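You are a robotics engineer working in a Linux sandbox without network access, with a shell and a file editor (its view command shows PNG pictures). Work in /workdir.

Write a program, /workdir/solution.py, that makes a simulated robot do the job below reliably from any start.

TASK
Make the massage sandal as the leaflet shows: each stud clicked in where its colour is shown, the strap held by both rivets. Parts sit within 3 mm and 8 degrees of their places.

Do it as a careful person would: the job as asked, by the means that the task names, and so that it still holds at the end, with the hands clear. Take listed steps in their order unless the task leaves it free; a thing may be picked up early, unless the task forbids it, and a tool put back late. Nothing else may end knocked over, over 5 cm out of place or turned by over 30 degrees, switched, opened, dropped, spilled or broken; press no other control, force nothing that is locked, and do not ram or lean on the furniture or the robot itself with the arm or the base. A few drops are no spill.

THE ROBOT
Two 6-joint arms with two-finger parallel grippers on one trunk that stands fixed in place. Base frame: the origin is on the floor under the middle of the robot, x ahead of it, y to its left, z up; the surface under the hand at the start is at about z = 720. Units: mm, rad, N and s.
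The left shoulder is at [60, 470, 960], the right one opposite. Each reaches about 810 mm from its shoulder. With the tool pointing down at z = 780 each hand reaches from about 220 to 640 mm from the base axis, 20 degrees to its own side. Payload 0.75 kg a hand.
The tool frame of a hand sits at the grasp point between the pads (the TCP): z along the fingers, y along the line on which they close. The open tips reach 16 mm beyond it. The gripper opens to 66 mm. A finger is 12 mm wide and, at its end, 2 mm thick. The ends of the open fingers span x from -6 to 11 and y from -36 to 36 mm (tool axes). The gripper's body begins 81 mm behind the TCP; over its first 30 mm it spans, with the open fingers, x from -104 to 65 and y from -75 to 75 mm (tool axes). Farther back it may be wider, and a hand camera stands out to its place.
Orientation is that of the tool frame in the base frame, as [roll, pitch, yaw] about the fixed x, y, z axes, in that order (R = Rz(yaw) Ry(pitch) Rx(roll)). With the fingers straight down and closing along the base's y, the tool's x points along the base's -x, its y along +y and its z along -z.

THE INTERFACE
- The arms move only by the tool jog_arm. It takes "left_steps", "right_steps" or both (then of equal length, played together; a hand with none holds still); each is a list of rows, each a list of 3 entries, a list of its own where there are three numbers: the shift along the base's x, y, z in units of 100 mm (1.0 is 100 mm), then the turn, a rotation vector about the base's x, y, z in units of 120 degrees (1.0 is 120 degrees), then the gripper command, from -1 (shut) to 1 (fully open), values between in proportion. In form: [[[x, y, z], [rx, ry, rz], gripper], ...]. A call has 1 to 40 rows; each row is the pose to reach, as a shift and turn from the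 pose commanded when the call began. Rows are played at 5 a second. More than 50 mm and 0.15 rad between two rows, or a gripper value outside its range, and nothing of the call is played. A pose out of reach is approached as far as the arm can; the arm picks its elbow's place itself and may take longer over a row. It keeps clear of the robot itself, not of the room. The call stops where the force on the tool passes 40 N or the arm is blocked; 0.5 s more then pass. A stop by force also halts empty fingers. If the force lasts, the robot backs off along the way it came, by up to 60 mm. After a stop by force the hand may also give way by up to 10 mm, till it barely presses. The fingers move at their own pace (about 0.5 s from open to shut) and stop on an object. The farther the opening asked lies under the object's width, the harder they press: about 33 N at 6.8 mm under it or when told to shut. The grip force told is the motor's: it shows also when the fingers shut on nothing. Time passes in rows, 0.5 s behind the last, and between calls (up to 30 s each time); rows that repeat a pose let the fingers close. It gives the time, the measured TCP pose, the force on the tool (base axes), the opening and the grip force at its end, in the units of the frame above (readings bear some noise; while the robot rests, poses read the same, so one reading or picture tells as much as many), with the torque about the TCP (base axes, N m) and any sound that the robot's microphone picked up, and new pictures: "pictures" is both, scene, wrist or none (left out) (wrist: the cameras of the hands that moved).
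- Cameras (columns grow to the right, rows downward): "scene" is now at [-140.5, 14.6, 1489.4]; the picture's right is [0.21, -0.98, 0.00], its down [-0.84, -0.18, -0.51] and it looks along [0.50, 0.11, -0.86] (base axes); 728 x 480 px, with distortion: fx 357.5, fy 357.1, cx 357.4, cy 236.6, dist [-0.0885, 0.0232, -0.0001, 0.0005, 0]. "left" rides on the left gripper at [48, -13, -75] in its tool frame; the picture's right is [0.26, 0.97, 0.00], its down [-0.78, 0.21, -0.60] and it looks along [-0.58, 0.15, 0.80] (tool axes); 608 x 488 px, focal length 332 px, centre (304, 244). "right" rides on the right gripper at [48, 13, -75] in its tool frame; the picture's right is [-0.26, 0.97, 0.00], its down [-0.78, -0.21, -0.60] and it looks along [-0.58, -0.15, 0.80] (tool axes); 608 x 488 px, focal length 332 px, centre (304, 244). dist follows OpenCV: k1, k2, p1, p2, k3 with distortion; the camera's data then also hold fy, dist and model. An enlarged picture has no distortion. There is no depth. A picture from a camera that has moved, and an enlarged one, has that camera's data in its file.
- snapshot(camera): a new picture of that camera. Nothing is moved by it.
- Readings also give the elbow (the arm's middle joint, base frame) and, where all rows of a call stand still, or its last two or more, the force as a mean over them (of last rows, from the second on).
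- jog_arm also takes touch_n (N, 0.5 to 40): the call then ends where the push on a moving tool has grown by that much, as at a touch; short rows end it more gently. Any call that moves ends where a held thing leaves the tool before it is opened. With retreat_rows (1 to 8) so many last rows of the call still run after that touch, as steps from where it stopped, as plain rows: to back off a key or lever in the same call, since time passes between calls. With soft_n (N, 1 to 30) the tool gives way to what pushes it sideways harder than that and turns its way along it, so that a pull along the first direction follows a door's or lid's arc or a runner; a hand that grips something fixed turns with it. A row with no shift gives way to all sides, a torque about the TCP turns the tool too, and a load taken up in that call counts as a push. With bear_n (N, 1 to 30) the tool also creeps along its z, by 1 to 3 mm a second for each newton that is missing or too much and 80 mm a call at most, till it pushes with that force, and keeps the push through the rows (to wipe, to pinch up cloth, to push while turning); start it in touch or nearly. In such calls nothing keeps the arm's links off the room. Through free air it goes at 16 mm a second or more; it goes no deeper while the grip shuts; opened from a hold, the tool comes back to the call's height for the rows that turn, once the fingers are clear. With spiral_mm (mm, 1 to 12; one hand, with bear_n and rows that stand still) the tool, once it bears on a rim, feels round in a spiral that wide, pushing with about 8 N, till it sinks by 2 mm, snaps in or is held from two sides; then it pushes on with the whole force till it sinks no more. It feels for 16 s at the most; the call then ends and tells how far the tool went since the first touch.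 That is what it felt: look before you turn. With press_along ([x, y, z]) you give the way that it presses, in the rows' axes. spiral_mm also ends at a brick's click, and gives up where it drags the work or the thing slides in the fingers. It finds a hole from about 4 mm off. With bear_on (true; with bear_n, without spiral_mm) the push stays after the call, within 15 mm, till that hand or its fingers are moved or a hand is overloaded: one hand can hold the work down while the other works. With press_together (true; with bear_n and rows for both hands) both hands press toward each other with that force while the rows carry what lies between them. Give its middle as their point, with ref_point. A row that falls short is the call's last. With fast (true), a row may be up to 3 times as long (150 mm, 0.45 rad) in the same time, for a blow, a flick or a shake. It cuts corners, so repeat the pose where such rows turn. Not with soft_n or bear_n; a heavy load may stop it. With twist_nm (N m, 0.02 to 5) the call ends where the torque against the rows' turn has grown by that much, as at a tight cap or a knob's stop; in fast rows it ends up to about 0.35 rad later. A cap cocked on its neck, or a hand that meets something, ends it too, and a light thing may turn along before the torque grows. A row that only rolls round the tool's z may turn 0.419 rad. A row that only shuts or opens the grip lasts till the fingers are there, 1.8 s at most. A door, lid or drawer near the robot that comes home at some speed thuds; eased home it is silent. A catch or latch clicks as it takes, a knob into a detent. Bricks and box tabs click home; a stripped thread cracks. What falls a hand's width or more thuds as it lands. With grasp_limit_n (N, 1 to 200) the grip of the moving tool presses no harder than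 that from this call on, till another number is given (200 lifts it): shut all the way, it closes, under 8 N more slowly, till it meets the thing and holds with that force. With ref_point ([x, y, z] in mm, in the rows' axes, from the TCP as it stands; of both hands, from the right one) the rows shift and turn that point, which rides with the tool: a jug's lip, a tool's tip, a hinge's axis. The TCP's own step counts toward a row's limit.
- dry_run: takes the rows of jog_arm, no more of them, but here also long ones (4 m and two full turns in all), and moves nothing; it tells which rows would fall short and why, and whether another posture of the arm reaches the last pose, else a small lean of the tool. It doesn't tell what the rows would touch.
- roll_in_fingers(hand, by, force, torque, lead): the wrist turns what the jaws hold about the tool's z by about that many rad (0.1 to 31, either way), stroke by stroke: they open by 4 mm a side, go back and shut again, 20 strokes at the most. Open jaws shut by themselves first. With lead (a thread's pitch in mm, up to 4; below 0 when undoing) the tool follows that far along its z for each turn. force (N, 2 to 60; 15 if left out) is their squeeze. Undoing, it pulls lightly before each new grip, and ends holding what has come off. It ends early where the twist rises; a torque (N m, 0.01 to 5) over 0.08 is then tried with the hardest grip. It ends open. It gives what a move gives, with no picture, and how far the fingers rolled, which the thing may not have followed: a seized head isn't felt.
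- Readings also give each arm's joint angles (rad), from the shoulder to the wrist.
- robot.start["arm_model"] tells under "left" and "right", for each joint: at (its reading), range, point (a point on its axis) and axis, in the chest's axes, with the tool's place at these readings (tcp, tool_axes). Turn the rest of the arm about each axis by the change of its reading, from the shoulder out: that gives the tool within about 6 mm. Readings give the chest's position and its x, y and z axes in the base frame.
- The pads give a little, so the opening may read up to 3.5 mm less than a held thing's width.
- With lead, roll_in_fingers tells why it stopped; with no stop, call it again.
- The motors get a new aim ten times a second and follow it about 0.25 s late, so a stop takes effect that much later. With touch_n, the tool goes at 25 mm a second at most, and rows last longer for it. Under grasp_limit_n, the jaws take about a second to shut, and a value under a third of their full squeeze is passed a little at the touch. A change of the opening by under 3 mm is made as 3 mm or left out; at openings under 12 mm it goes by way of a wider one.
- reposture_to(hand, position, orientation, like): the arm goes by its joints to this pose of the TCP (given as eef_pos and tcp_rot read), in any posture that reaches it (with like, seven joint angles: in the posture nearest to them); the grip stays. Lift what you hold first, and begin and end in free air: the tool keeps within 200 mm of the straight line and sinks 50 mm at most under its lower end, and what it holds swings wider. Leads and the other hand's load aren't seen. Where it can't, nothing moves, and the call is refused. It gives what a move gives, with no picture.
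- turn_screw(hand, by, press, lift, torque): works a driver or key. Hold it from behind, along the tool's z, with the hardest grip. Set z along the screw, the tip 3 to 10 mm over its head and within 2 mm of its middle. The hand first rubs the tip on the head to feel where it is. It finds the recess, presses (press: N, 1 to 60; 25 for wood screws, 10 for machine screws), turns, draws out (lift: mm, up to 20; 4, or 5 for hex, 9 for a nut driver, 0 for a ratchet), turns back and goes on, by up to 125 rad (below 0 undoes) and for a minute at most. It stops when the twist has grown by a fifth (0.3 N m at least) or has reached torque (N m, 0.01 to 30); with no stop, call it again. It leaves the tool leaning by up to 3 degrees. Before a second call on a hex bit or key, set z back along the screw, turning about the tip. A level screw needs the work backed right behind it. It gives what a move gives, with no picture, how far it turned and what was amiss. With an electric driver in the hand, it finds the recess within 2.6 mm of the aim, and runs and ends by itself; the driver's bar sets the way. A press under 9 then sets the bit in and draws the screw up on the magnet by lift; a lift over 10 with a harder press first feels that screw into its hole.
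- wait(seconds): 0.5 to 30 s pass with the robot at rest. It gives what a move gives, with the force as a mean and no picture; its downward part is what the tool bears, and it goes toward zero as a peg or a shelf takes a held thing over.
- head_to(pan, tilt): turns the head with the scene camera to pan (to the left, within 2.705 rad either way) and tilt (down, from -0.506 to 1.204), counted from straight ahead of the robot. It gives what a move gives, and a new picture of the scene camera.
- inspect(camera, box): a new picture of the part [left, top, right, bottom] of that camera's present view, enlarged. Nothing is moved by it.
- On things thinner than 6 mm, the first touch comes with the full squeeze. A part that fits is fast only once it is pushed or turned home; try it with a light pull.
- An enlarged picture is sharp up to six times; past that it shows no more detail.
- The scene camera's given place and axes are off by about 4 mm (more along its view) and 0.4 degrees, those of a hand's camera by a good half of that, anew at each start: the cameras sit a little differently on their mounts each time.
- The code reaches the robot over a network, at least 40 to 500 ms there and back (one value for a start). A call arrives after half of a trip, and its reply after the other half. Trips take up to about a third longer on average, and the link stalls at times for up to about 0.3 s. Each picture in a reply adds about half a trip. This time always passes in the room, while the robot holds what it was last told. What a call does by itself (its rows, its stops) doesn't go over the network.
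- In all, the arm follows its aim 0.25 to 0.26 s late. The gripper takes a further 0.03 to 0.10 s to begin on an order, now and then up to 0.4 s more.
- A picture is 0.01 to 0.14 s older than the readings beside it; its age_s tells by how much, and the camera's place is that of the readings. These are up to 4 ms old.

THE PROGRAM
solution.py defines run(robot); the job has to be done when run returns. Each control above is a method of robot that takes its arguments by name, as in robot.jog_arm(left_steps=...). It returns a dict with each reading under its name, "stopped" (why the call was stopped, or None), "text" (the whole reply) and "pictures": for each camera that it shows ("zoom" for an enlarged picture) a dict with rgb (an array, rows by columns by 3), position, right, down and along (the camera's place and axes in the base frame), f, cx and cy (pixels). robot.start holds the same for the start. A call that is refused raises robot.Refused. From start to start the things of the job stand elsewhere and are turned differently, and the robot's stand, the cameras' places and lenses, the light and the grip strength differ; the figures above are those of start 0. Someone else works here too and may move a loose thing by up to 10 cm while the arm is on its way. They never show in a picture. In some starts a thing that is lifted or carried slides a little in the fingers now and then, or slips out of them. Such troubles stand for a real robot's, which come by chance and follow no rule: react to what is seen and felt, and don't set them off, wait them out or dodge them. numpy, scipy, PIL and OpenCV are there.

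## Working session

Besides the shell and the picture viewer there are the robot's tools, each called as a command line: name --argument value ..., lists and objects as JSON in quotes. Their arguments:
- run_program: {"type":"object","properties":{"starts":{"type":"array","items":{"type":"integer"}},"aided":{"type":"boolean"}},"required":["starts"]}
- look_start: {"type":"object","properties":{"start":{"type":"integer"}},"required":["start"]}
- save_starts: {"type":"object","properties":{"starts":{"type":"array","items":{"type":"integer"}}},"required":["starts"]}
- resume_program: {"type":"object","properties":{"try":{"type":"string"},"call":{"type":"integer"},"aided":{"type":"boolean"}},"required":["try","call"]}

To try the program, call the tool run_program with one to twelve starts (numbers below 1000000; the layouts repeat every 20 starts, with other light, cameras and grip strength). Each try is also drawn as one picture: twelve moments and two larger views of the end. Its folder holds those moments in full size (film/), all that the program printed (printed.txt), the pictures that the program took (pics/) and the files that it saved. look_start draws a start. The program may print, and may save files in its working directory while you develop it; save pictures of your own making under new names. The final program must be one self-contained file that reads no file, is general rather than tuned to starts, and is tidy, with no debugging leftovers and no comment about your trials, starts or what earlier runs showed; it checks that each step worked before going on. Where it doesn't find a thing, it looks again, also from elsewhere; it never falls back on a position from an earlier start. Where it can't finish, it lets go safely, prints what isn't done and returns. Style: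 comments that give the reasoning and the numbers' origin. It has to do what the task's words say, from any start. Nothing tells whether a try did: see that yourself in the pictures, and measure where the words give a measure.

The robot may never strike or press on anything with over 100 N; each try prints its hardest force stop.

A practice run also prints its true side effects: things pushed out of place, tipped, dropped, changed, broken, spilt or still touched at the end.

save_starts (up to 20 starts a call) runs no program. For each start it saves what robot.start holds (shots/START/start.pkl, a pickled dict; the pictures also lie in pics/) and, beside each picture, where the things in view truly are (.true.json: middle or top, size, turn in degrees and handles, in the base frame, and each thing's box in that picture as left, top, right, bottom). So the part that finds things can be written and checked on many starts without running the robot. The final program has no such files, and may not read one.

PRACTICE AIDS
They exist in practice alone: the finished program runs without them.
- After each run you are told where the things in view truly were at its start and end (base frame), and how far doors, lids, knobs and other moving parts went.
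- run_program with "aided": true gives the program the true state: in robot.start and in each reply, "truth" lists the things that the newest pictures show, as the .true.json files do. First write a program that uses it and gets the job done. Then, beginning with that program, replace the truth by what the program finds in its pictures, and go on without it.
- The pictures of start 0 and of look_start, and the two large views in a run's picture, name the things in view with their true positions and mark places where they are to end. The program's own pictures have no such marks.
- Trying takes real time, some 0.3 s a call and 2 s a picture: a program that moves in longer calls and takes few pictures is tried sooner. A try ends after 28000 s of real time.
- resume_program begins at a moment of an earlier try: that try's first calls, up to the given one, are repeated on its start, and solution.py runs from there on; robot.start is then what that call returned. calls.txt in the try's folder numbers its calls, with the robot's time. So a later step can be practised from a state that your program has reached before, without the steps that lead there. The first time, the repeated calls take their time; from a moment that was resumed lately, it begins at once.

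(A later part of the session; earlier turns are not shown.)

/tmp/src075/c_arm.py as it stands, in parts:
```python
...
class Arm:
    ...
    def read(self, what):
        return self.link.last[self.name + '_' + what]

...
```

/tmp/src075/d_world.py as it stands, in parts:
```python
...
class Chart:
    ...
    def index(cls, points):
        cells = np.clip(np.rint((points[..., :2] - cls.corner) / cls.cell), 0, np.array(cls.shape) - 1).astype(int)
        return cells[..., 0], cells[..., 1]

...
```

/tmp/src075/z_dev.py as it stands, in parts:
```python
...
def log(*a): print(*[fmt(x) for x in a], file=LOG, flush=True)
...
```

View /workdir/v/a.png

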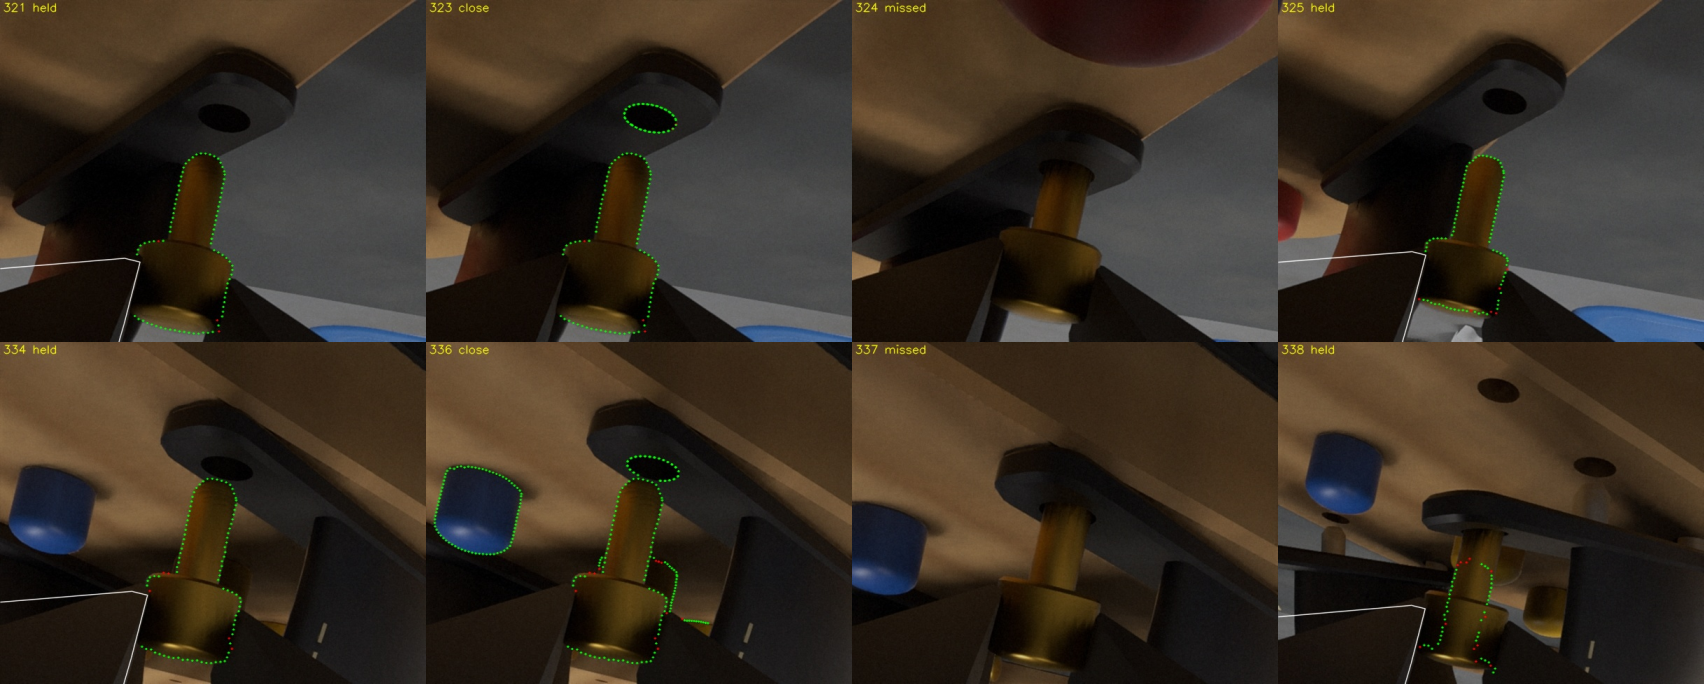

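```bash
cd /workdir && cat src/a_kit.py; sed -n 150,422p src/c_arm.py
```

```text
# ---------------------------------------------------------------- the kit (mm)
# Sole frame: u from heel to toe, v to the left, origin in the middle of its top.
# Places and sizes are measured in enlarged pictures of the parts; the colours are
# those of step 2 of the leaflet.
STUD_HOLES = [((-112, 2), 'red'), ((-80, 20), 'yellow'), ((-80, -17), 'blue'),
              ((-45, 18), 'red'), ((-43, -19), 'yellow'), ((-4, -1), 'blue'),
              ((35, 0), 'yellow'), ((81, 26), 'red'), ((79, -16), 'yellow'), ((112, 8), 'blue')]
RIVET_HOLES = [((-6, 39), 'brass'), ((-6, -39), 'brass')]
PEG_HOLES = [((18, 39), None), ((52, 39), None), ((18, -39), None), ((52, -39), None)]
HOLES = np.array([(u, v, 0.0) for (u, v), _ in STUD_HOLES + RIVET_HOLES + PEG_HOLES])
KINDS = [kind for _, kind in STUD_HOLES + RIVET_HOLES + PEG_HOLES]
HOLE_RADII = np.array([3.0 if kind else 3.5 for kind in KINDS])
LUG_HOLE = 3.35
PIN = 2.78      # radius of a stem
STUDS, RIVETS, PEGS = range(10), range(10, 12), range(12, 16)
SOLE_WIDTHS = [(-139, -3, 7), (-131, -21, 25), (-121, -31, 34), (-105, -37, 40), (-70, -40, 41),
               (-35, -43, 43), (-10, -47, 46), (15, -50, 51), (40, -52, 54), (60, -50, 56),
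               (80, -47, 55), (100, -39, 51), (116, -27, 44), (127, -15, 36), (135, 3, 20)]
SOLE_EDGE = np.array([(u, right, 0.0) for u, right, _ in SOLE_WIDTHS]
                     + [(u, left, 0.0) for u, _, left in SOLE_WIDTHS[::-1]])
TABLE, BOARD, RACK, SOLE = 720.0, 730.0, 745.0, 754.0     # heights of the tops
# Board frame: x away from the robot, y to its left, origin in the middle at z = 0.
BOARD_HALF = np.array([140.0, 320.0])
RACKS = [box((-58, 78), (y - 43, y + 43), (BOARD, RACK)) for y in (-235, 235)]
RACK_HOLES = box((-40, 10, 60), (-260, -210, 210, 260), (RACK,))
# The back of the bench is full of other things: their x and y ranges and their height.
CLUTTER = [((125, 500), (-1200, -450), 25), ((155, 500), (-1200, -325), 100),
           ((170, 500), (355, 1200), 100), ((290, 500), (-1200, 1200), 100)]

# The arms stand on a plinth that ends at this x and z of the base frame (as dry_run tells).
PLINTH_FRONT, PLINTH_TOP = 177.0, 830.0

# How each colour stands out from wood and grey, as weights on log R, log G and log B.
TINTS = {'red': (1.0, -1.4, 0.4), 'yellow': (-0.9, 2.0, -1.1), 'brass': (-0.9, 2.0, -1.1),
         'blue': (-0.6, 0.0, 0.6), 'dark': (-0.5, -0.3, 0.0)}


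class Piece:
    """A convex piece of a thing, or the rim of a hole in it, as points in its frame.

    A piece with no colour only hides others."""

    def __init__(self, points, colour, solid=True):
        self.points, self.colour, self.solid = points, colour, solid

    def at(self, position, axes):
        return position + self.points @ axes.T


class Shape:
    """A stud or rivet. The origin is the middle of the head's underside; z runs along the stem."""

    wall = 8.0      # the head is a cylinder this high under an elliptic dome

    def __init__(self, colour, radius, dome, stem, thick=PIN):
        self.radius, self.height, self.stem = radius, self.wall + dome, stem
        head = [(0, radius - 0.5), (-0.5, radius)] + [
            (-self.wall - dome * np.sin(t), radius * np.cos(t)) for t in np.linspace(0, 1.55, 9)]
        pin = [(0, thick), (stem - 1.5, thick), (stem, thick - 1)]
        self.pieces = [Piece(np.concatenate([CIRCLE * r + UP * z for z, r in rings]), colour)
                       for rings in (head, pin)]
        # The surface as rings of points about 1 mm apart, with their normals and areas.
        corners = np.array(head[::-1] + pin + [(stem, 0)])
        rings = np.array([np.r_[a + (b - a) * share, (b - a) / count] for a, b in zip(corners, corners[1:])
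                          for count in [int(norm(b - a)) + 1] for share in (np.arange(count) + 0.5) / count])
        self.skin = np.concatenate([CIRCLE * r + UP * z for z, r, _, _ in rings])
        self.normals = np.concatenate([(CIRCLE * dz - UP * dr) / np.hypot(dz, dr) for _, _, dz, dr in rings])
        self.areas = np.repeat(rings[:, 1] * norm(rings[:, 2:]), len(CIRCLE))
        self.on_pin = self.skin[:, 2] > 0

    def at(self, centre, axis):
        axes = axes_along(axis)
        return [piece.at(centre, axes) for piece in self.pieces]

    def rest_height(self, axis):
        """How high the origin is over a level surface that the stud rests on."""
        return -min(points[:, 2].min() for points in self.at(np.zeros(3), axis))


SHAPES = {kind: Shape(kind, *sizes) for kind, sizes in [
    ('red', (10, 5, 9)), ('yellow', (8, 4, 9)), ('blue', (6.5, 3.25, 9)), ('brass', (6, 1.0, 13.1, 2.66))]}

# Strap frame: the sole's, when the strap sits in its place. It is an arch on two flat
# feet. Each foot has two pegs below and ends toward the heel in a lug with a hole.
FOOT, FOOT_HALF = 4.0, 6.7  # thickness and half width of a foot
PEG = 7.0                   # length of a peg
BAND = (10.0, 59.0)         # u of the arch's edges
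SLOPE = 0.2                 # its top falls toward the toe by this much a mm


def arch(u, angles, depth=0.0):
    """Points across the arch, at this depth under its stitches."""
    side, rise = np.sign(np.cos(angles)) * np.abs(np.cos(angles)) ** 0.8, np.abs(np.sin(angles)) ** 0.8
    return np.c_[np.full(len(angles), u), (45.45 - depth) * side, 3.7 + (57.2 - SLOPE * u - depth) * rise]


def strap_pieces():
    edges = np.array([arch(u, np.linspace(0, np.pi, 17), depth) for u in BAND for depth in (0.5, 3.5)])
    band = [edges[:, k:k + 2].reshape(-1, 3) for k in range(16)]
    feet = [np.concatenate([middle + CIRCLE[::3] * FOOT_HALF for middle in box(us, (v,), (0, FOOT - 0.4))])
            for v in (39, -39) for us in ((-8, 4), (4, 52.5))]
    pegs = [HOLES[k] + np.r_[CIRCLE[::3] * 3, CIRCLE[::3] * 2.6 - UP * PEG] for k in PEGS]
    return [Piece(points, 'dark') for points in band + feet + pegs]


STRAP, LUGS = strap_pieces(), [16, 18]
STRAP_MIDDLE = np.array([30.0, 0.0, 25.0])
# Each of its two seams has 40 stitches; a stitch spans 0.8 of one of the arch's 44 sections.
STITCHES = np.array([sum(arch(u, (np.arange(2, 42) + end) * np.pi / 44) for end in (0.1, 0.9)) / 2 for u in (13.5, 55.4)])


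def pieces_of(kind):
    return [] if kind is None else STRAP if kind == 'strap' else SHAPES[kind].pieces
                              + [piece.at(*self.load)[::3] for piece in pieces_of(self.kind)])

    def meets_plinth(self, q, margin):
        """Whether the hand is within margin (mm) of the plinth at these joint angles."""
        position, axes = self.forward(q)
        points = position + HAND_HULL @ axes.T
        return np.any((points[:, 0] < PLINTH_FRONT + margin) & (points[:, 2] < PLINTH_TOP + margin))

    def correct(self, seen, true, rotation=np.eye(3)):
        """Makes a point that was seen at one place be at the other, and turns the tool's pose."""
        position = self.pose()[0]
        offset = self.offset + position + rotation @ (seen - position) - true
        if norm(offset - np.median(self.offsets, 0)) > 32:
            raise Failed('it is not where it was')
        self.offset, self.twist = offset, rotation @ self.twist

    def forget_correction(self):
        """A correction holds for one posture. Its usual part, the scene camera's error, stays."""
        if norm(self.offset - np.median(self.offsets, 0)) > 0:
            self.offsets.append(self.offset)
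        self.offset, self.twist = np.median(self.offsets, 0), np.eye(3)

    # -------------------------------------------------------- moves
    def jog(self, rows, pictures='none', **options):
        """Plays rows of (shift, turn) from the pose commanded so far. Returns why it stopped, if so."""
        grip = float(np.clip(2 * self.opening / FULL_OPENING - 1, -1, 1))
        steps = [[(shift / 100).tolist(), (rotation / (2 * np.pi / 3)).tolist(), grip] for shift, rotation in rows]
        self.parked = False
        stopped = self.link.call('jog_arm', pictures=pictures, **{self.name + '_steps': steps}, **options)['stopped']
        if stopped or 'spiral_mm' in options:       # these leave the aim at the pose reached
            band = friction_band(self.joints())
            self.lead = np.clip(sag(self.joints()), -band, band)
        if stopped: log('    STOPPED', stopped[:200])  #DEV
        if 'short' in self.link.last['text']: log('    SHORT', [l for l in self.link.last['text'].splitlines() if 'short' in l])  #DEV
        if self.kind and self.read('grip_width') < self.width * 0.6:
            self.kind = None
            raise Failed('it slipped out of the %s hand' % self.name)
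        return stopped

    def play(self, aims, pace=35.0, hold=1, **options):
        """Moves the command along these joint angles, at most pace mm and 0.13 rad a row."""
        poses = [self.forward(aims[0])]
        for a, b in zip(aims, aims[1:]):
            count = 1
            while True:
                part = [self.forward(a + (b - a) * k / count) for k in range(count + 1)]
                longest = max(max(norm(p[0] - n[0]) / pace, norm(turn_vector(n[1] @ p[1].T)) / 0.13)
                              for p, n in zip(part, part[1:]))
                if longest <= 1:
                    break
                count = max(count + 1, int(count * longest))
            poses += part[1:]
        poses += poses[-1:] * hold
        for k in range(0, len(poses) - 1, 40):
            origin, axes = poses[k]
            stopped = self.jog([(p - origin, turn_vector(a @ axes.T)) for p, a in poses[k + 1:k + 41]],
                               **(options if k + 41 >= len(poses) else dict(options, pictures='none')))
            if stopped:
                return stopped

    def aim(self):
        """The joint angles that are commanded now."""
        return self.joints() - sag(self.joints()) + self.lead

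    def follow(self, path, **options):
        """Goes through these joint angles; a joint that reverses is given its friction band twice."""
        start = self.joints()
        aims, lead, last = [self.aim()], self.lead, start
        for q in path:
            moved = np.abs(q - last) > np.minimum(0.2 * friction_band(q), 0.0015)
            lead, last = np.where(moved, np.sign(q - last) * friction_band(q), lead), np.where(moved, q, last)
            if len(aims) == 1:      # the bands come first, so that all joints set out together
                aims.append(start - sag(start) + lead)
            aims.append(q - sag(q) + lead)
        # The motors ignore an aim within about 1 mm of their last. A slight roll to and fro renews it.
        stopped = self.play(aims + [aims[-1] + np.eye(6)[5] * 0.03, aims[-1]], **options)
        end = self.joints()
        JLOG.write(json.dumps([self.name, CALLS[0], options.get('pace', 35), len(path)] + [np.round(x, 5).tolist() for x in (start, path[-1] - start, aims[-1] - aims[0], end - start, self.lead, self.read('force'), self.read('torque'), self.read('joint angles'))]) + '\n'); JLOG.flush()  #DEV
        if stopped:
            raise Failed('the %s arm was stopped: %s' % (self.name, stopped[:90]))
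        stuck = np.clip(aims[-1] + sag(end) - end, -friction_band(end), friction_band(end))
        self.lead = np.where((np.abs(end - start) > 0.004) | (len(path) > 1), lead, stuck)

    def line(self, position, axes=None, **options):
        """Goes straight to a pose."""
        here, now = self.pose()
        swing = np.zeros(3) if axes is None else turn_vector(axes @ now.T)
        count = int(max(norm(position - here) / 30, norm(swing) / 0.12)) + 1
        path = np.array([self.joints_for(here + (position - here) * k / count, turn(swing * k / count) @ now)
                         for k in range(count + 1)])
        if (np.any(path[1:] < np.minimum(LOWEST - 0.2, path[0] - 0.01)) or np.any(path[1:] > HIGHEST + 0.2)
                or np.abs(np.diff(path, axis=0)).max() > 1):
            log('    cannot', path[0], path[-1])  #DEV
            raise Failed('the %s arm cannot go that way' % self.name)
        self.follow(path[1:], **options)

    def place_of(self, point):
        """Where a point of the tool frame is."""
        position, axes = self.pose()
        return position + axes @ point

    def blocked(self):
        """Friction alone reads as up to 15 N. More than that is something under the hand."""
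        return self.read('force')[2] > 15

    def let_off(self):
        self.jog([(UP * 3, np.zeros(3))] * 2)

    def bring(self, point, target, axes, tolerance, **options):
        """Brings a point of the tool frame to the target, in as many moves as friction makes needed."""
        self.line(target - axes @ point, axes, **options)
        for _ in range(3):
            miss = target - self.place_of(point)
            log('      miss', miss, self.read('force'))  #DEV
            if norm(miss * (1, 1, 0.6)) < tolerance:
                break
            if self.blocked() and miss[2] < 0:
                self.let_off()
                break
            self.line(self.pose()[0] + miss, **options)

    def ease(self, point, target, axes=None):
        """Takes a point of the tool frame a few mm down or sideways, exactly as seen from above.

        Shoulder and elbow miss by millimetres when they reverse, so they do not. The
        wrist makes up for them, at the cost of a little height and lean."""
        q, now = self.joints(), self.pose()[1]
        (position, read), *nudged = [self.forward(q + d) for d in np.r_[np.zeros((1, 6)), np.eye(6) * 1e-4]]
        jacobian = np.array([np.r_[p - position + (a - read) @ point, turn_vector(a @ read.T)] for p, a in nudged]).T / 1e-4
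        wanted = np.r_[target - self.place_of(point), np.zeros(3) if axes is None else turn_vector(axes @ now.T)]
        # How much error is borne in place (mm) and turn (rad), and how readily each joint is moved.
        errors, moves = np.array([0.1, 0.1, 0.4, 0.015, 0.015, 0.005]), np.array([0.003, 0.05, 0.02, 0.02, 0.02, 0.05])
        least, most = np.full(6, -np.inf), np.full(6, np.inf)
        least[1] = (least if self.lead[2] > 0 else most)[2] = 0
        step = lsq_linear(np.r_[jacobian / errors[:, None], np.diag(1 / moves)], np.r_[wanted / errors, np.zeros(6)],
                          (least, most)).x
        self.follow([q + step], pace=4)
        log('      ease', self.place_of(point) - target, step * 1000, self.read('force'))  #DEV

    def rise(self, height):
        """Goes straight up; where the joints cannot do that, the shoulder alone lifts the arm."""
        position, axes = self.pose()
        if self.slack(position + UP * height, axes) > -0.15:
            self.line(position + UP * height, pace=20)
        else:
            self.follow([self.joints() - np.eye(6)[1] * height / norm((position - self.shoulder)[:2])], pace=20)

    def set_opening(self, opening, **options):
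        self.opening = opening
        self.jog([STILL] * 2, **options)

    def shut(self):
        """Squeezed hard at once, a part that is badly caught would shoot off like a pip."""
        for force in (3, 10, 200):
            self.set_opening(0, grasp_limit_n=force)
            log('      squeeze', force, self.read('grip_width'))  #DEV
        self.width = self.read('grip_width')

    def let_go(self, gap):
        """Opens by this much on each side."""
        self.kind = None
        self.set_opening(min(self.read('grip_width') + 2 + 2 * gap, FULL_OPENING))

    def bear(self, force, seconds):
        """Creeps down till it bears with this force."""
        self.jog([STILL] * int(5 * seconds), bear_n=force, press_along=[0, 0, -1])
        self.lead[1] = friction_band(self.joints())[1]

    def give_way(self):
        self.jog([STILL] * 10, soft_n=2)

    def feel(self, reach):
        """Feels round for a hole within reach (mm) with what it holds, and lets that sink in."""
        self.jog([STILL] * 5, bear_n=8, spiral_mm=reach, press_along=[0, 0, -1])

    def press(self, force):
        """Pushes down till it hears a click or reads this force, and lets off again.

        A command that just lies lower would also push outward, nearly as hard, because
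        the shoulder is soft and the elbow stiff. So each joint's aim is led by just
        the torque that an upright force needs."""
        start, clicks, top = self.aim(), self.link.clicks, self.pose()[0][2]
        levers = np.array([self.forward(start + d)[0][2] - self.forward(start)[0][2] for d in np.eye(6) * 1e-4]) * 10
        asked = 0.0
        while asked < 2 * force and self.link.clicks == clicks and self.pose()[0][2] > top - 25:
            more = min(7.0, force - self.read('force')[2])
            if more < 1.5 or self.meets_plinth(start - levers / STIFFNESS * (asked + more), 3):
                break
            if self.play([start - levers / STIFFNESS * n for n in (asked, asked + more)], pace=3):
                return      # the robot has let off by itself
            asked += more
            state(self, 'press %.0f' % asked)  #DEV
        self.play([start - levers / STIFFNESS * n for n in (asked, 0)], pace=8)
        state(self, 'let off')  #DEV

    # -------------------------------------------------------- the camera
    def view(self, picture):
        view = View(picture, *self.reading())
        view.mounted = view.origin + self.mount, view.axes
        return self.carried(view)

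    def carried(self, view):
        """Puts a view of this hand's camera where the hand is now taken to be."""
        view.origin, view.axes = self.place_of(view.mounted[0]), self.pose()[1] @ view.mounted[1]
        return view

    def look(self):
        pictures = self.link.last['pictures']
        if self.name not in pictures:
            pictures = self.link.call('snapshot', camera=self.name)['pictures']
        return self.view(pictures[self.name])

    def look_at(self, point, width):
        """An enlarged view that is width mm wide round a point."""
        position, axes = self.pose()
        part = self.lens.zoom_box(axes.T @ (point - position) - self.mount, width)
        return self.view(self.link.call('inspect', camera=self.name, box=part)['pictures']['zoom'])

    def fingers(self, sides=(-1, 1)):
        position, axes = self.pose()
        return [position + finger_hull(side, self.read('grip_width')) @ axes.T for side in sides]

    def covers(self):
        """All that hides things from its camera: the fingers and what they hold."""
        return self.fingers() + [piece.at(*self.held()) for piece in pieces_of(self.kind)]

    def held(self):
        """The pose of what it holds."""
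        return self.place_of(self.load[0]), self.pose()[1] @ self.load[1]

    def set_held(self, pose):
        position, axes = self.pose()
        self.load = axes.T @ (pose[0] - position), axes.T @ pose[1]

    def calibrate(self):
        """Finds how the camera sits on its mount from three edges of each open fingertip."""
        view = self.lens = View(self.link.call('snapshot', camera=self.name)['pictures'][self.name], *self.reading())
        y = self.read('grip_width') / 2
        edges = np.array([[(x, s * (y + d), z) for x, d, z in edge] for s in (-1, 1) for edge in (
            ((7.37, 3.76, 15.92), (9.77, 9.16, 3.92)), ((-1.83, 0, 15.92), (7.37, 0, 15.92)),
            ((-1.83, 0, 15.92), (-7.38, 1.65, 0.92)))])
        inside = np.array([(TIP[0], s * (y + 2), 5) for s in (-1, 1) for _ in range(3)])
        light = np.log(cv2.GaussianBlur(view.rgb.mean(2), (0, 0), 0.7) + 25)

        def lines(shift):
            ends = view.project(edges - shift)
            outward = (ends[:, 1] - ends[:, 0])[:, ::-1] * [1, -1]
            outward *= np.sign((outward * (ends.mean(1) - view.project(inside - shift))).sum(1))[:, None]
            return ends, outward / norm(outward)[:, None]

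        shift = np.zeros(3)
        for reach in (22, 12, 6, 3):
            ends, outward = lines(shift)
            along = ends[:, :1] + (ends[:, 1:] - ends[:, :1]) * np.linspace(0.15, 0.9, 10)[:, None]
            steps = np.arange(-reach, reach, 0.25)
            pixels = along[:, :, None] + outward[:, None, None] * steps[:, None]
            rise = np.gradient(view.sample(pixels.reshape(60, -1, 2), light), axis=1)
            rise = cv2.blur(rise, (5, 1)).reshape(6, 10, -1)
            found = along + outward[:, None] * steps[rise.argmax(2)][..., None]
            clear = rise.max(2) > 0.015
            if clear.sum() < 30:
                return False

            def residuals(x):
                ends, outward = lines(x)
                return ((found - ends[:, :1]) * outward[:, None]).sum(2)[clear] / 0.4

            shift, r = solve(residuals, shift, np.full(3, 2.5))
        log('calibrate', self.name, shift, (np.abs(r) < 2).sum())  #DEV
        if (np.abs(r) < 2).sum() < 42:
            return False
        self.mount = shift
        return True
```

```bash
cd /workdir && cat > rv.py <<'EOF'
import glob,re,sys
for f in sorted(glob.glob('runs/0[3-9]*_start*/log.txt')):
    txt=open(f).read()
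    for seg in txt.split('--- step at call ')[1:]:
        if 'USE brass' in seg and '[stroke' in seg:
            s=seg[seg.index('USE brass'):]
            ev=re.findall(r'\[(bear [-\d.]+|felt [-\d.]+)[^\n]*F (\[[^\]]*\])|(FAILED[^\n]{0,50})|(SET brass \d+ \w+)',s)
            b=[float(e[0].split()[1]) for e in ev if e[0].startswith('bear')]
            print('X' if any(2.5<x<7.9 for x in b) else '.',f.split('/')[1],seg.split()[0],' | '.join(' '.join(x for x in e if x) for e in ev))
EOF
python3 rv.py > /tmp/rv.txt; wc -l /tmp/rv.txt; grep -c '^X' /tmp/rv.txt; grep '^X' /tmp/rv.txt | cut -c1-260
```

```text
217 /tmp/rv.txt
72
X 033_start23 790 bear 3.0 [-1.0, -2.8, 5.1] | felt 11.1 [-2.3, 0.2, 4.7] | SET brass 10 True
X 033_start23 853 bear 4.8 [-2.0, -4.0, 5.1] | felt 11.8 [3.3, 5.3, 9.4] | SET brass 11 True
X 033_start24 872 bear -1.1 [-1.3, -5.2, 5.2] | bear 4.4 [-1.2, -1.2, 8.3] | felt 10.9 [-1.1, -0.6, 5.8] | SET brass 11 False
X 033_start26 836 bear -0.0 [-3.9, -6.6, 5.6] | bear 5.3 [-2.0, -1.9, 4.7] | felt 11.3 [-1.3, 0.0, 3.4] | SET brass 10 False
X 035_start25 903 bear 5.0 [-7.3, -10.1, 6.6] | felt 11.6 [-1.8, -2.9, 3.9] | SET brass 10 True
X 035_start29 1021 bear 4.5 [-2.7, -5.7, 3.8] | felt 11.8 [5.8, 8.9, 4.9] | SET brass 10 False
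X 035_start33 690 bear 5.2 [-3.5, -5.1, 7.6] | felt 12.0 [-1.8, -0.7, 4.3] | SET brass 11 True
X 036_start35 888 bear 4.4 [-2.0, -3.2, 2.7] | felt 14.8 [-0.3, -10.4, 10.6] | SET brass 11 False
X 036_start37 941 bear -0.7 [-0.2, -0.7, 5.4] | bear 0.1 [-1.1, 0.2, 5.6] | bear 4.2 [-0.5, 0.8, 7.7] | felt 13.9 [-0.5, -0.1, 3.2] | SET brass 11 False
X 036_start38 693 bear 1.7 [-1.0, 2.2, 1.0] | bear 5.7 [-1.5, 4.1, 5.8] | felt 12.7 [-1.2, 1.1, 6.1] | SET brass 10 False
X 036_start39 1053 bear 4.4 [-6.3, 5.6, 6.4] | felt 11.3 [-1.4, 2.6, 4.3] | SET brass 11 True
X 037_start42 786 bear -2.0 [-0.7, -4.5, 3.8] | bear 4.6 [-2.0, -2.9, 5.4] | felt 12.3 [-0.1, -3.1, 1.3] | SET brass 11 False
X 037_start43 977 bear 4.7 [-3.4, -4.4, 6.0] | felt 15.6 [-8.3, -13.4, 13.3] | SET brass 11 False
X 037_start45 840 bear -2.6 [-0.9, -5.5, 4.6] | felt 0.7 [-3.8, -9.0, 9.7] | bear -0.2 [-3.2, -4.7, 7.1] | felt 3.8 [-0.8, -0.6, 5.2] | bear 4.8 [-2.0, -5.1, 5.3] | felt 11.1 [-1.3, -0.1, 4.5] | SET brass 11 False
X 037_start49 867 bear 3.8 [-2.9, 3.2, 6.3] | felt 8.8 [-1.9, 1.6, 5.5] | FAILED the brass part has swung in the fingers
X 037_start49 965 bear 5.0 [-1.8, 3.7, 4.9] | felt 15.4 [-1.3, -4.9, 7.7] | SET brass 11 False
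X 037_start50 688 bear -0.3 [-3.1, -2.5, 3.5] | bear 5.6 [-6.0, -6.5, 6.8] | felt 11.9 [0.0, -1.2, 1.9] | SET brass 11 True
X 039_start43 859 bear 3.5 [-3.2, -6.4, 5.5] | felt 10.0 [1.1, 1.0, 4.4] | FAILED the brass part has swung in the fingers
X 039_start47 910 bear -2.5 [3.6, 7.0, 4.4] | felt 8.5 [-1.5, -0.7, 1.2] | bear 3.9 [-2.9, -3.8, 6.2] | felt 17.8 [3.9, 6.9, 2.0] | SET brass 10 False
X 039_start52 691 bear 3.5 [-1.8, -2.2, 5.8] | felt 11.5 [-4.2, -4.2, 8.4] | SET brass 11 True
X 039_start52 787 bear 3.8 [-0.4, 1.5, 4.7] | felt 14.0 [-1.0, -2.6, 4.6] | SET brass 10 True
X 039_start55 808 bear 5.2 [-4.0, -7.1, 6.9] | felt 12.0 [-2.0, -0.2, 3.7] | SET brass 10 False
X 039_start55 906 bear -1.7 [-2.2, -2.6, 4.9] | bear 4.7 [-4.4, -5.6, 6.6] | felt 11.9 [-1.4, -3.7, 3.3] | SET brass 11 True
X 039_start56 920 bear 9.1 [-2.5, -2.9, 3.8] | felt 9.5 [-3.7, 4.9, 10.9] | bear 4.2 [-3.3, -2.2, 4.3] | felt 9.7 [4.2, -1.2, 10.6] | bear -0.9 [-4.2, -0.1, 5.5] | felt 9.5 [-1.2, 0.2, 4.5] | bear 9.5 [-5.5, -5.9, 7.6] | felt 10.1 [2.8, 3.7, 12.5] | FAILED the
X 039_start56 1020 bear 3.3 [-1.0, -0.6, 6.0] | felt 12.2 [-1.6, 0.2, 6.2] | SET brass 11 True
X 043_start1005 1089 bear 4.1 [-6.7, -10.4, 5.7] | felt 10.9 [-1.7, -1.0, 3.2] | SET brass 10 False
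X 043_start1007 910 bear 3.9 [-2.5, -2.3, 5.6] | felt 10.9 [-0.2, 0.2, 2.1] | SET brass 11 False
X 043_start1009 856 bear 3.1 [-4.4, -7.1, 5.7] | felt 8.1 [-2.1, -5.5, 1.3] | SET brass 11 False
X 043_start1010 855 bear 4.1 [-8.5, -7.6, 5.6] | felt 12.0 [-3.5, -2.8, 4.9] | SET brass 11 True
X 043_start1012 928 bear 4.1 [-1.6, -2.6, 6.2] | felt 11.0 [-1.0, -1.6, 6.5] | SET brass 11 False
X 043_start1012 1063 bear 3.6 [-1.1, 0.0, 6.5] | felt 12.0 [-1.1, 1.7, 6.2] | SET brass 10 False
X 043_start1015 773 bear 3.9 [-3.2, -5.2, 4.7] | felt 11.2 [-1.2, -2.5, 2.8] | SET brass 10 False
X 043_start1017 709 bear 4.0 [-4.9, 4.7, 6.2] | felt 12.1 [-2.2, 1.8, 3.2] | SET brass 10 True
X 043_start1019 792 bear 5.4 [-2.5, -0.9, 5.8] | felt 11.9 [-2.0, -3.5, 2.1] | SET brass 11 False
X 043_start1019 917 bear -0.8 [-2.1, -3.3, 6.4] | bear 4.8 [-3.7, -4.0, 7.9] | felt 12.3 [-2.0, -3.4, 2.3] | SET brass 10 True
X 053_start101 854 bear 5.2 [-6.8, 7.4, 6.5] | bear 12.0 [-2.2, 3.1, 8.1] | SET brass 11 True
X 053_start103 889 bear 3.1 [-2.9, -4.2, 6.1] | bear 4.6 [-4.0, -7.9, 5.3] | bear 10.8 [-1.0, -0.8, 2.2] | SET brass 10 False
X 053_start103 1010 bear 4.8 [-1.1, -2.6, 5.6] | bear 11.1 [-2.0, -4.3, 2.1] | SET brass 11 False
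X 053_start104 939 bear 0.7 [-5.1, -4.6, 6.0] | bear -0.9 [-0.3, -3.7, 5.7] | bear 5.3 [-3.0, -5.2, 7.6] | felt 12.8 [-1.7, -2.4, 3.9] | SET brass 11 True
X 053_start105 956 bear 4.8 [-3.7, 5.9, 6.6] | bear 11.9 [-1.2, 1.7, 3.8] | SET brass 11 False
X 053_start106 757 bear -2.6 [-1.8, -3.6, 4.2] | bear 5.3 [-2.5, -3.2, 6.8] | bear 5.2 [-1.4, -4.6, 1.7] | felt 13.2 [0.2, 0.4, -0.2] | SET brass 11 True
X 053_start107 815 bear 3.4 [-3.0, -4.7, 7.6] | bear 11.0 [-4.9, -3.0, 3.5] | SET brass 11 True
X 053_start108 1073 bear -1.3 [-4.2, 4.9, 5.3] | bear 4.4 [-2.3, 2.0, 6.6] | bear 4.2 [-1.6, 2.6, 5.1] | felt 15.2 [-3.1, 2.8, 4.9] | SET brass 10 False
X 053_start109 1050 bear -0.6 [-1.0, 0.5, 3.4] | bear 1.5 [-2.7, 4.5, 4.7] | bear 5.7 [-0.7, 0.7, 5.2] | felt 13.9 [0.6, 1.9, 3.2] | SET brass 11 True
X 053_start110 677 bear 4.8 [-2.7, -1.6, 3.7] | bear 6.7 [0.2, 0.6, 2.6] | bear 12.0 [-5.2, -7.6, 10.5] | SET brass 10 True
X 053_start110 777 bear -0.7 [-4.8, -3.6, 5.0] | bear 4.2 [-1.7, -1.9, 6.5] | bear 4.4 [-4.7, -3.9, 4.4] | felt 17.4 [-0.8, -2.5, 4.4] | FAILED the brass part has moved in the fingers
X 065_start2015 1141 bear 4.3 [-3.1, -7.0, 7.0] | bear 5.7 [-3.2, -5.9, 5.0] | bear 11.9 [-3.1, -9.3, 4.7] | SET brass 11 True
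X 065_start3012 743 bear 5.4 [-3.1, -4.1, 7.1] | bear 11.8 [-4.0, -10.3, 7.8] | SET brass 10 True
X 065_start3020 1234 bear 4.0 [-0.5, 2.4, 5.6] | bear 12.1 [-6.3, 5.4, 10.0] | SET brass 10 False
X 065_start3103 884 bear 3.4 [-3.7, -2.9, 5.8] | bear 1.4 [-3.3, -7.5, 4.6] | bear -1.5 [-3.0, -6.6, 5.6] | felt 6.3 [-1.1, -1.1, 1.7] | FAILED the brass part has moved in the fingers
X 065_start3103 966 bear 3.5 [-2.5, -2.3, 5.0] | bear 3.9 [-2.8, -3.3, 7.6] | bear 4.8 [-4.1, -3.6, 5.3] | felt 11.7 [-2.1, -3.0, 2.6] | SET brass 10 True
X 065_start3111 1258 bear 3.7 [-3.4, -6.1, 6.9] | bear 10.9 [-3.1, -4.7, 5.5] | SET brass 10 False
X 065_start3185 797 bear 3.8 [-3.5, -5.1, 6.7] | bear 11.9 [-3.9, -5.5, 5.2] | SET brass 10 True
X 065_start3185 877 bear 4.2 [-2.6, -4.4, 6.6] | bear 11.3 [-1.2, -2.8, 5.2] | SET brass 11 True
X 070_start5000 902 bear 0.0 [-3.2, 4.1, 6.0] | bear -0.2 [-0.5, 1.3, 6.6] | bear 5.0 [-3.7, 3.9, 6.2] | felt 11.8 [-2.4, 4.3, 3.1] | SET brass 11 False
X 070_start5001 827 bear 4.0 [-4.3, 4.8, 6.0] | bear 11.5 [-4.2, 3.7, 5.4] | SET brass 10 True
X 070_start5002 1236 bear 4.1 [-2.7, -5.4, 6.3] | bear 5.3 [-3.5, -7.3, 4.9] | bear 4.7 [-2.8, -6.3, 6.1] | felt 14.7 [-1.5, 1.3, 4.5] | SET brass 11 False
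X 070_start5002 1362 bear -1.5 [-1.6, -3.3, 5.1] | bear 4.2 [-2.9, -5.5, 6.1] | bear 4.4 [-3.4, -7.2, 6.4] | felt 12.4 [-2.5, -1.3, 2.6] | SET brass 10 True
X 070_start5003 888 bear 3.8 [-2.2, -4.3, 5.0] | bear 10.9 [-3.0, -4.9, 6.8] | SET brass 10 False
X 070_start5006 918 bear 3.4 [-3.5, -5.3, 5.0] | bear 10.9 [-0.8, -3.7, 1.8] | SET brass 11 True
X 070_start5010 705 bear 3.8 [-3.3, -5.6, 6.8] | bear 10.4 [-0.7, -2.1, 2.7] | SET brass 11 True
X 070_start5013 1009 bear 1.0 [-3.6, -5.3, 4.9] | bear 3.6 [-1.9, -5.9, 4.9] | bear 11.9 [-5.2, -6.0, 8.9] | SET brass 10 False
X 070_start5019 913 bear -2.0 [-1.1, -3.5, 5.5] | bear 2.0 [-1.7, -4.1, 3.3] | bear 3.8 [-1.5, -2.5, 6.4] | felt 13.6 [-2.0, -1.8, 1.0] | SET brass 11 True
X 075_start5008 880 bear 0.6 [-2.9, 3.6, 5.2] | bear 4.7 [-6.8, 7.6, 5.5] | FAILED the brass part has moved in the fingers
X 075_start5011 954 bear 7.6 [0.6, 1.3, 2.0] | bear 10.6 [-4.2, -3.8, 9.2] | SET brass 10 False
X 075_start5012 740 bear -2.4 [1.0, 1.6, 5.9] | bear 2.8 [-0.1, -1.1, 4.6] | bear 2.2 [-3.2, -6.4, 5.4] | felt 7.8 [-0.7, -2.2, 0.6] | FAILED the brass part has moved in the fingers
X 075_start5014 864 bear -0.8 [-2.8, -3.0, 5.2] | bear 5.1 [-2.0, -2.8, 5.8] | bear 7.2 [0.7, -1.1, 2.0] | felt 14.3 [-0.8, -1.5, 11.6] | SET brass 11 False
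X 075_start5015 920 bear 3.3 [-2.6, -8.0, 6.2] | bear 9.7 [-2.5, -6.6, 5.5] | SET brass 11 True
X 075_start5018 809 bear 5.0 [-2.4, 4.6, 5.2] | FAILED the brass part has moved in the fingers
X 075_start5018 864 bear 5.3 [-4.4, 1.2, 6.1] | FAILED the brass part has moved in the fingers
X 075_start5020 922 bear -0.8 [0.2, -0.3, 5.3] | bear 4.2 [-3.0, 1.5, 4.4] | bear 11.2 [-3.4, 3.9, 7.4] | SET brass 10 True
X 075_start5023 800 bear -1.5 [-1.1, -4.3, 5.0] | bear 4.1 [-3.5, -4.8, 5.4] | bear 12.0 [-5.1, -7.0, 7.1] | SET brass 10 True
```

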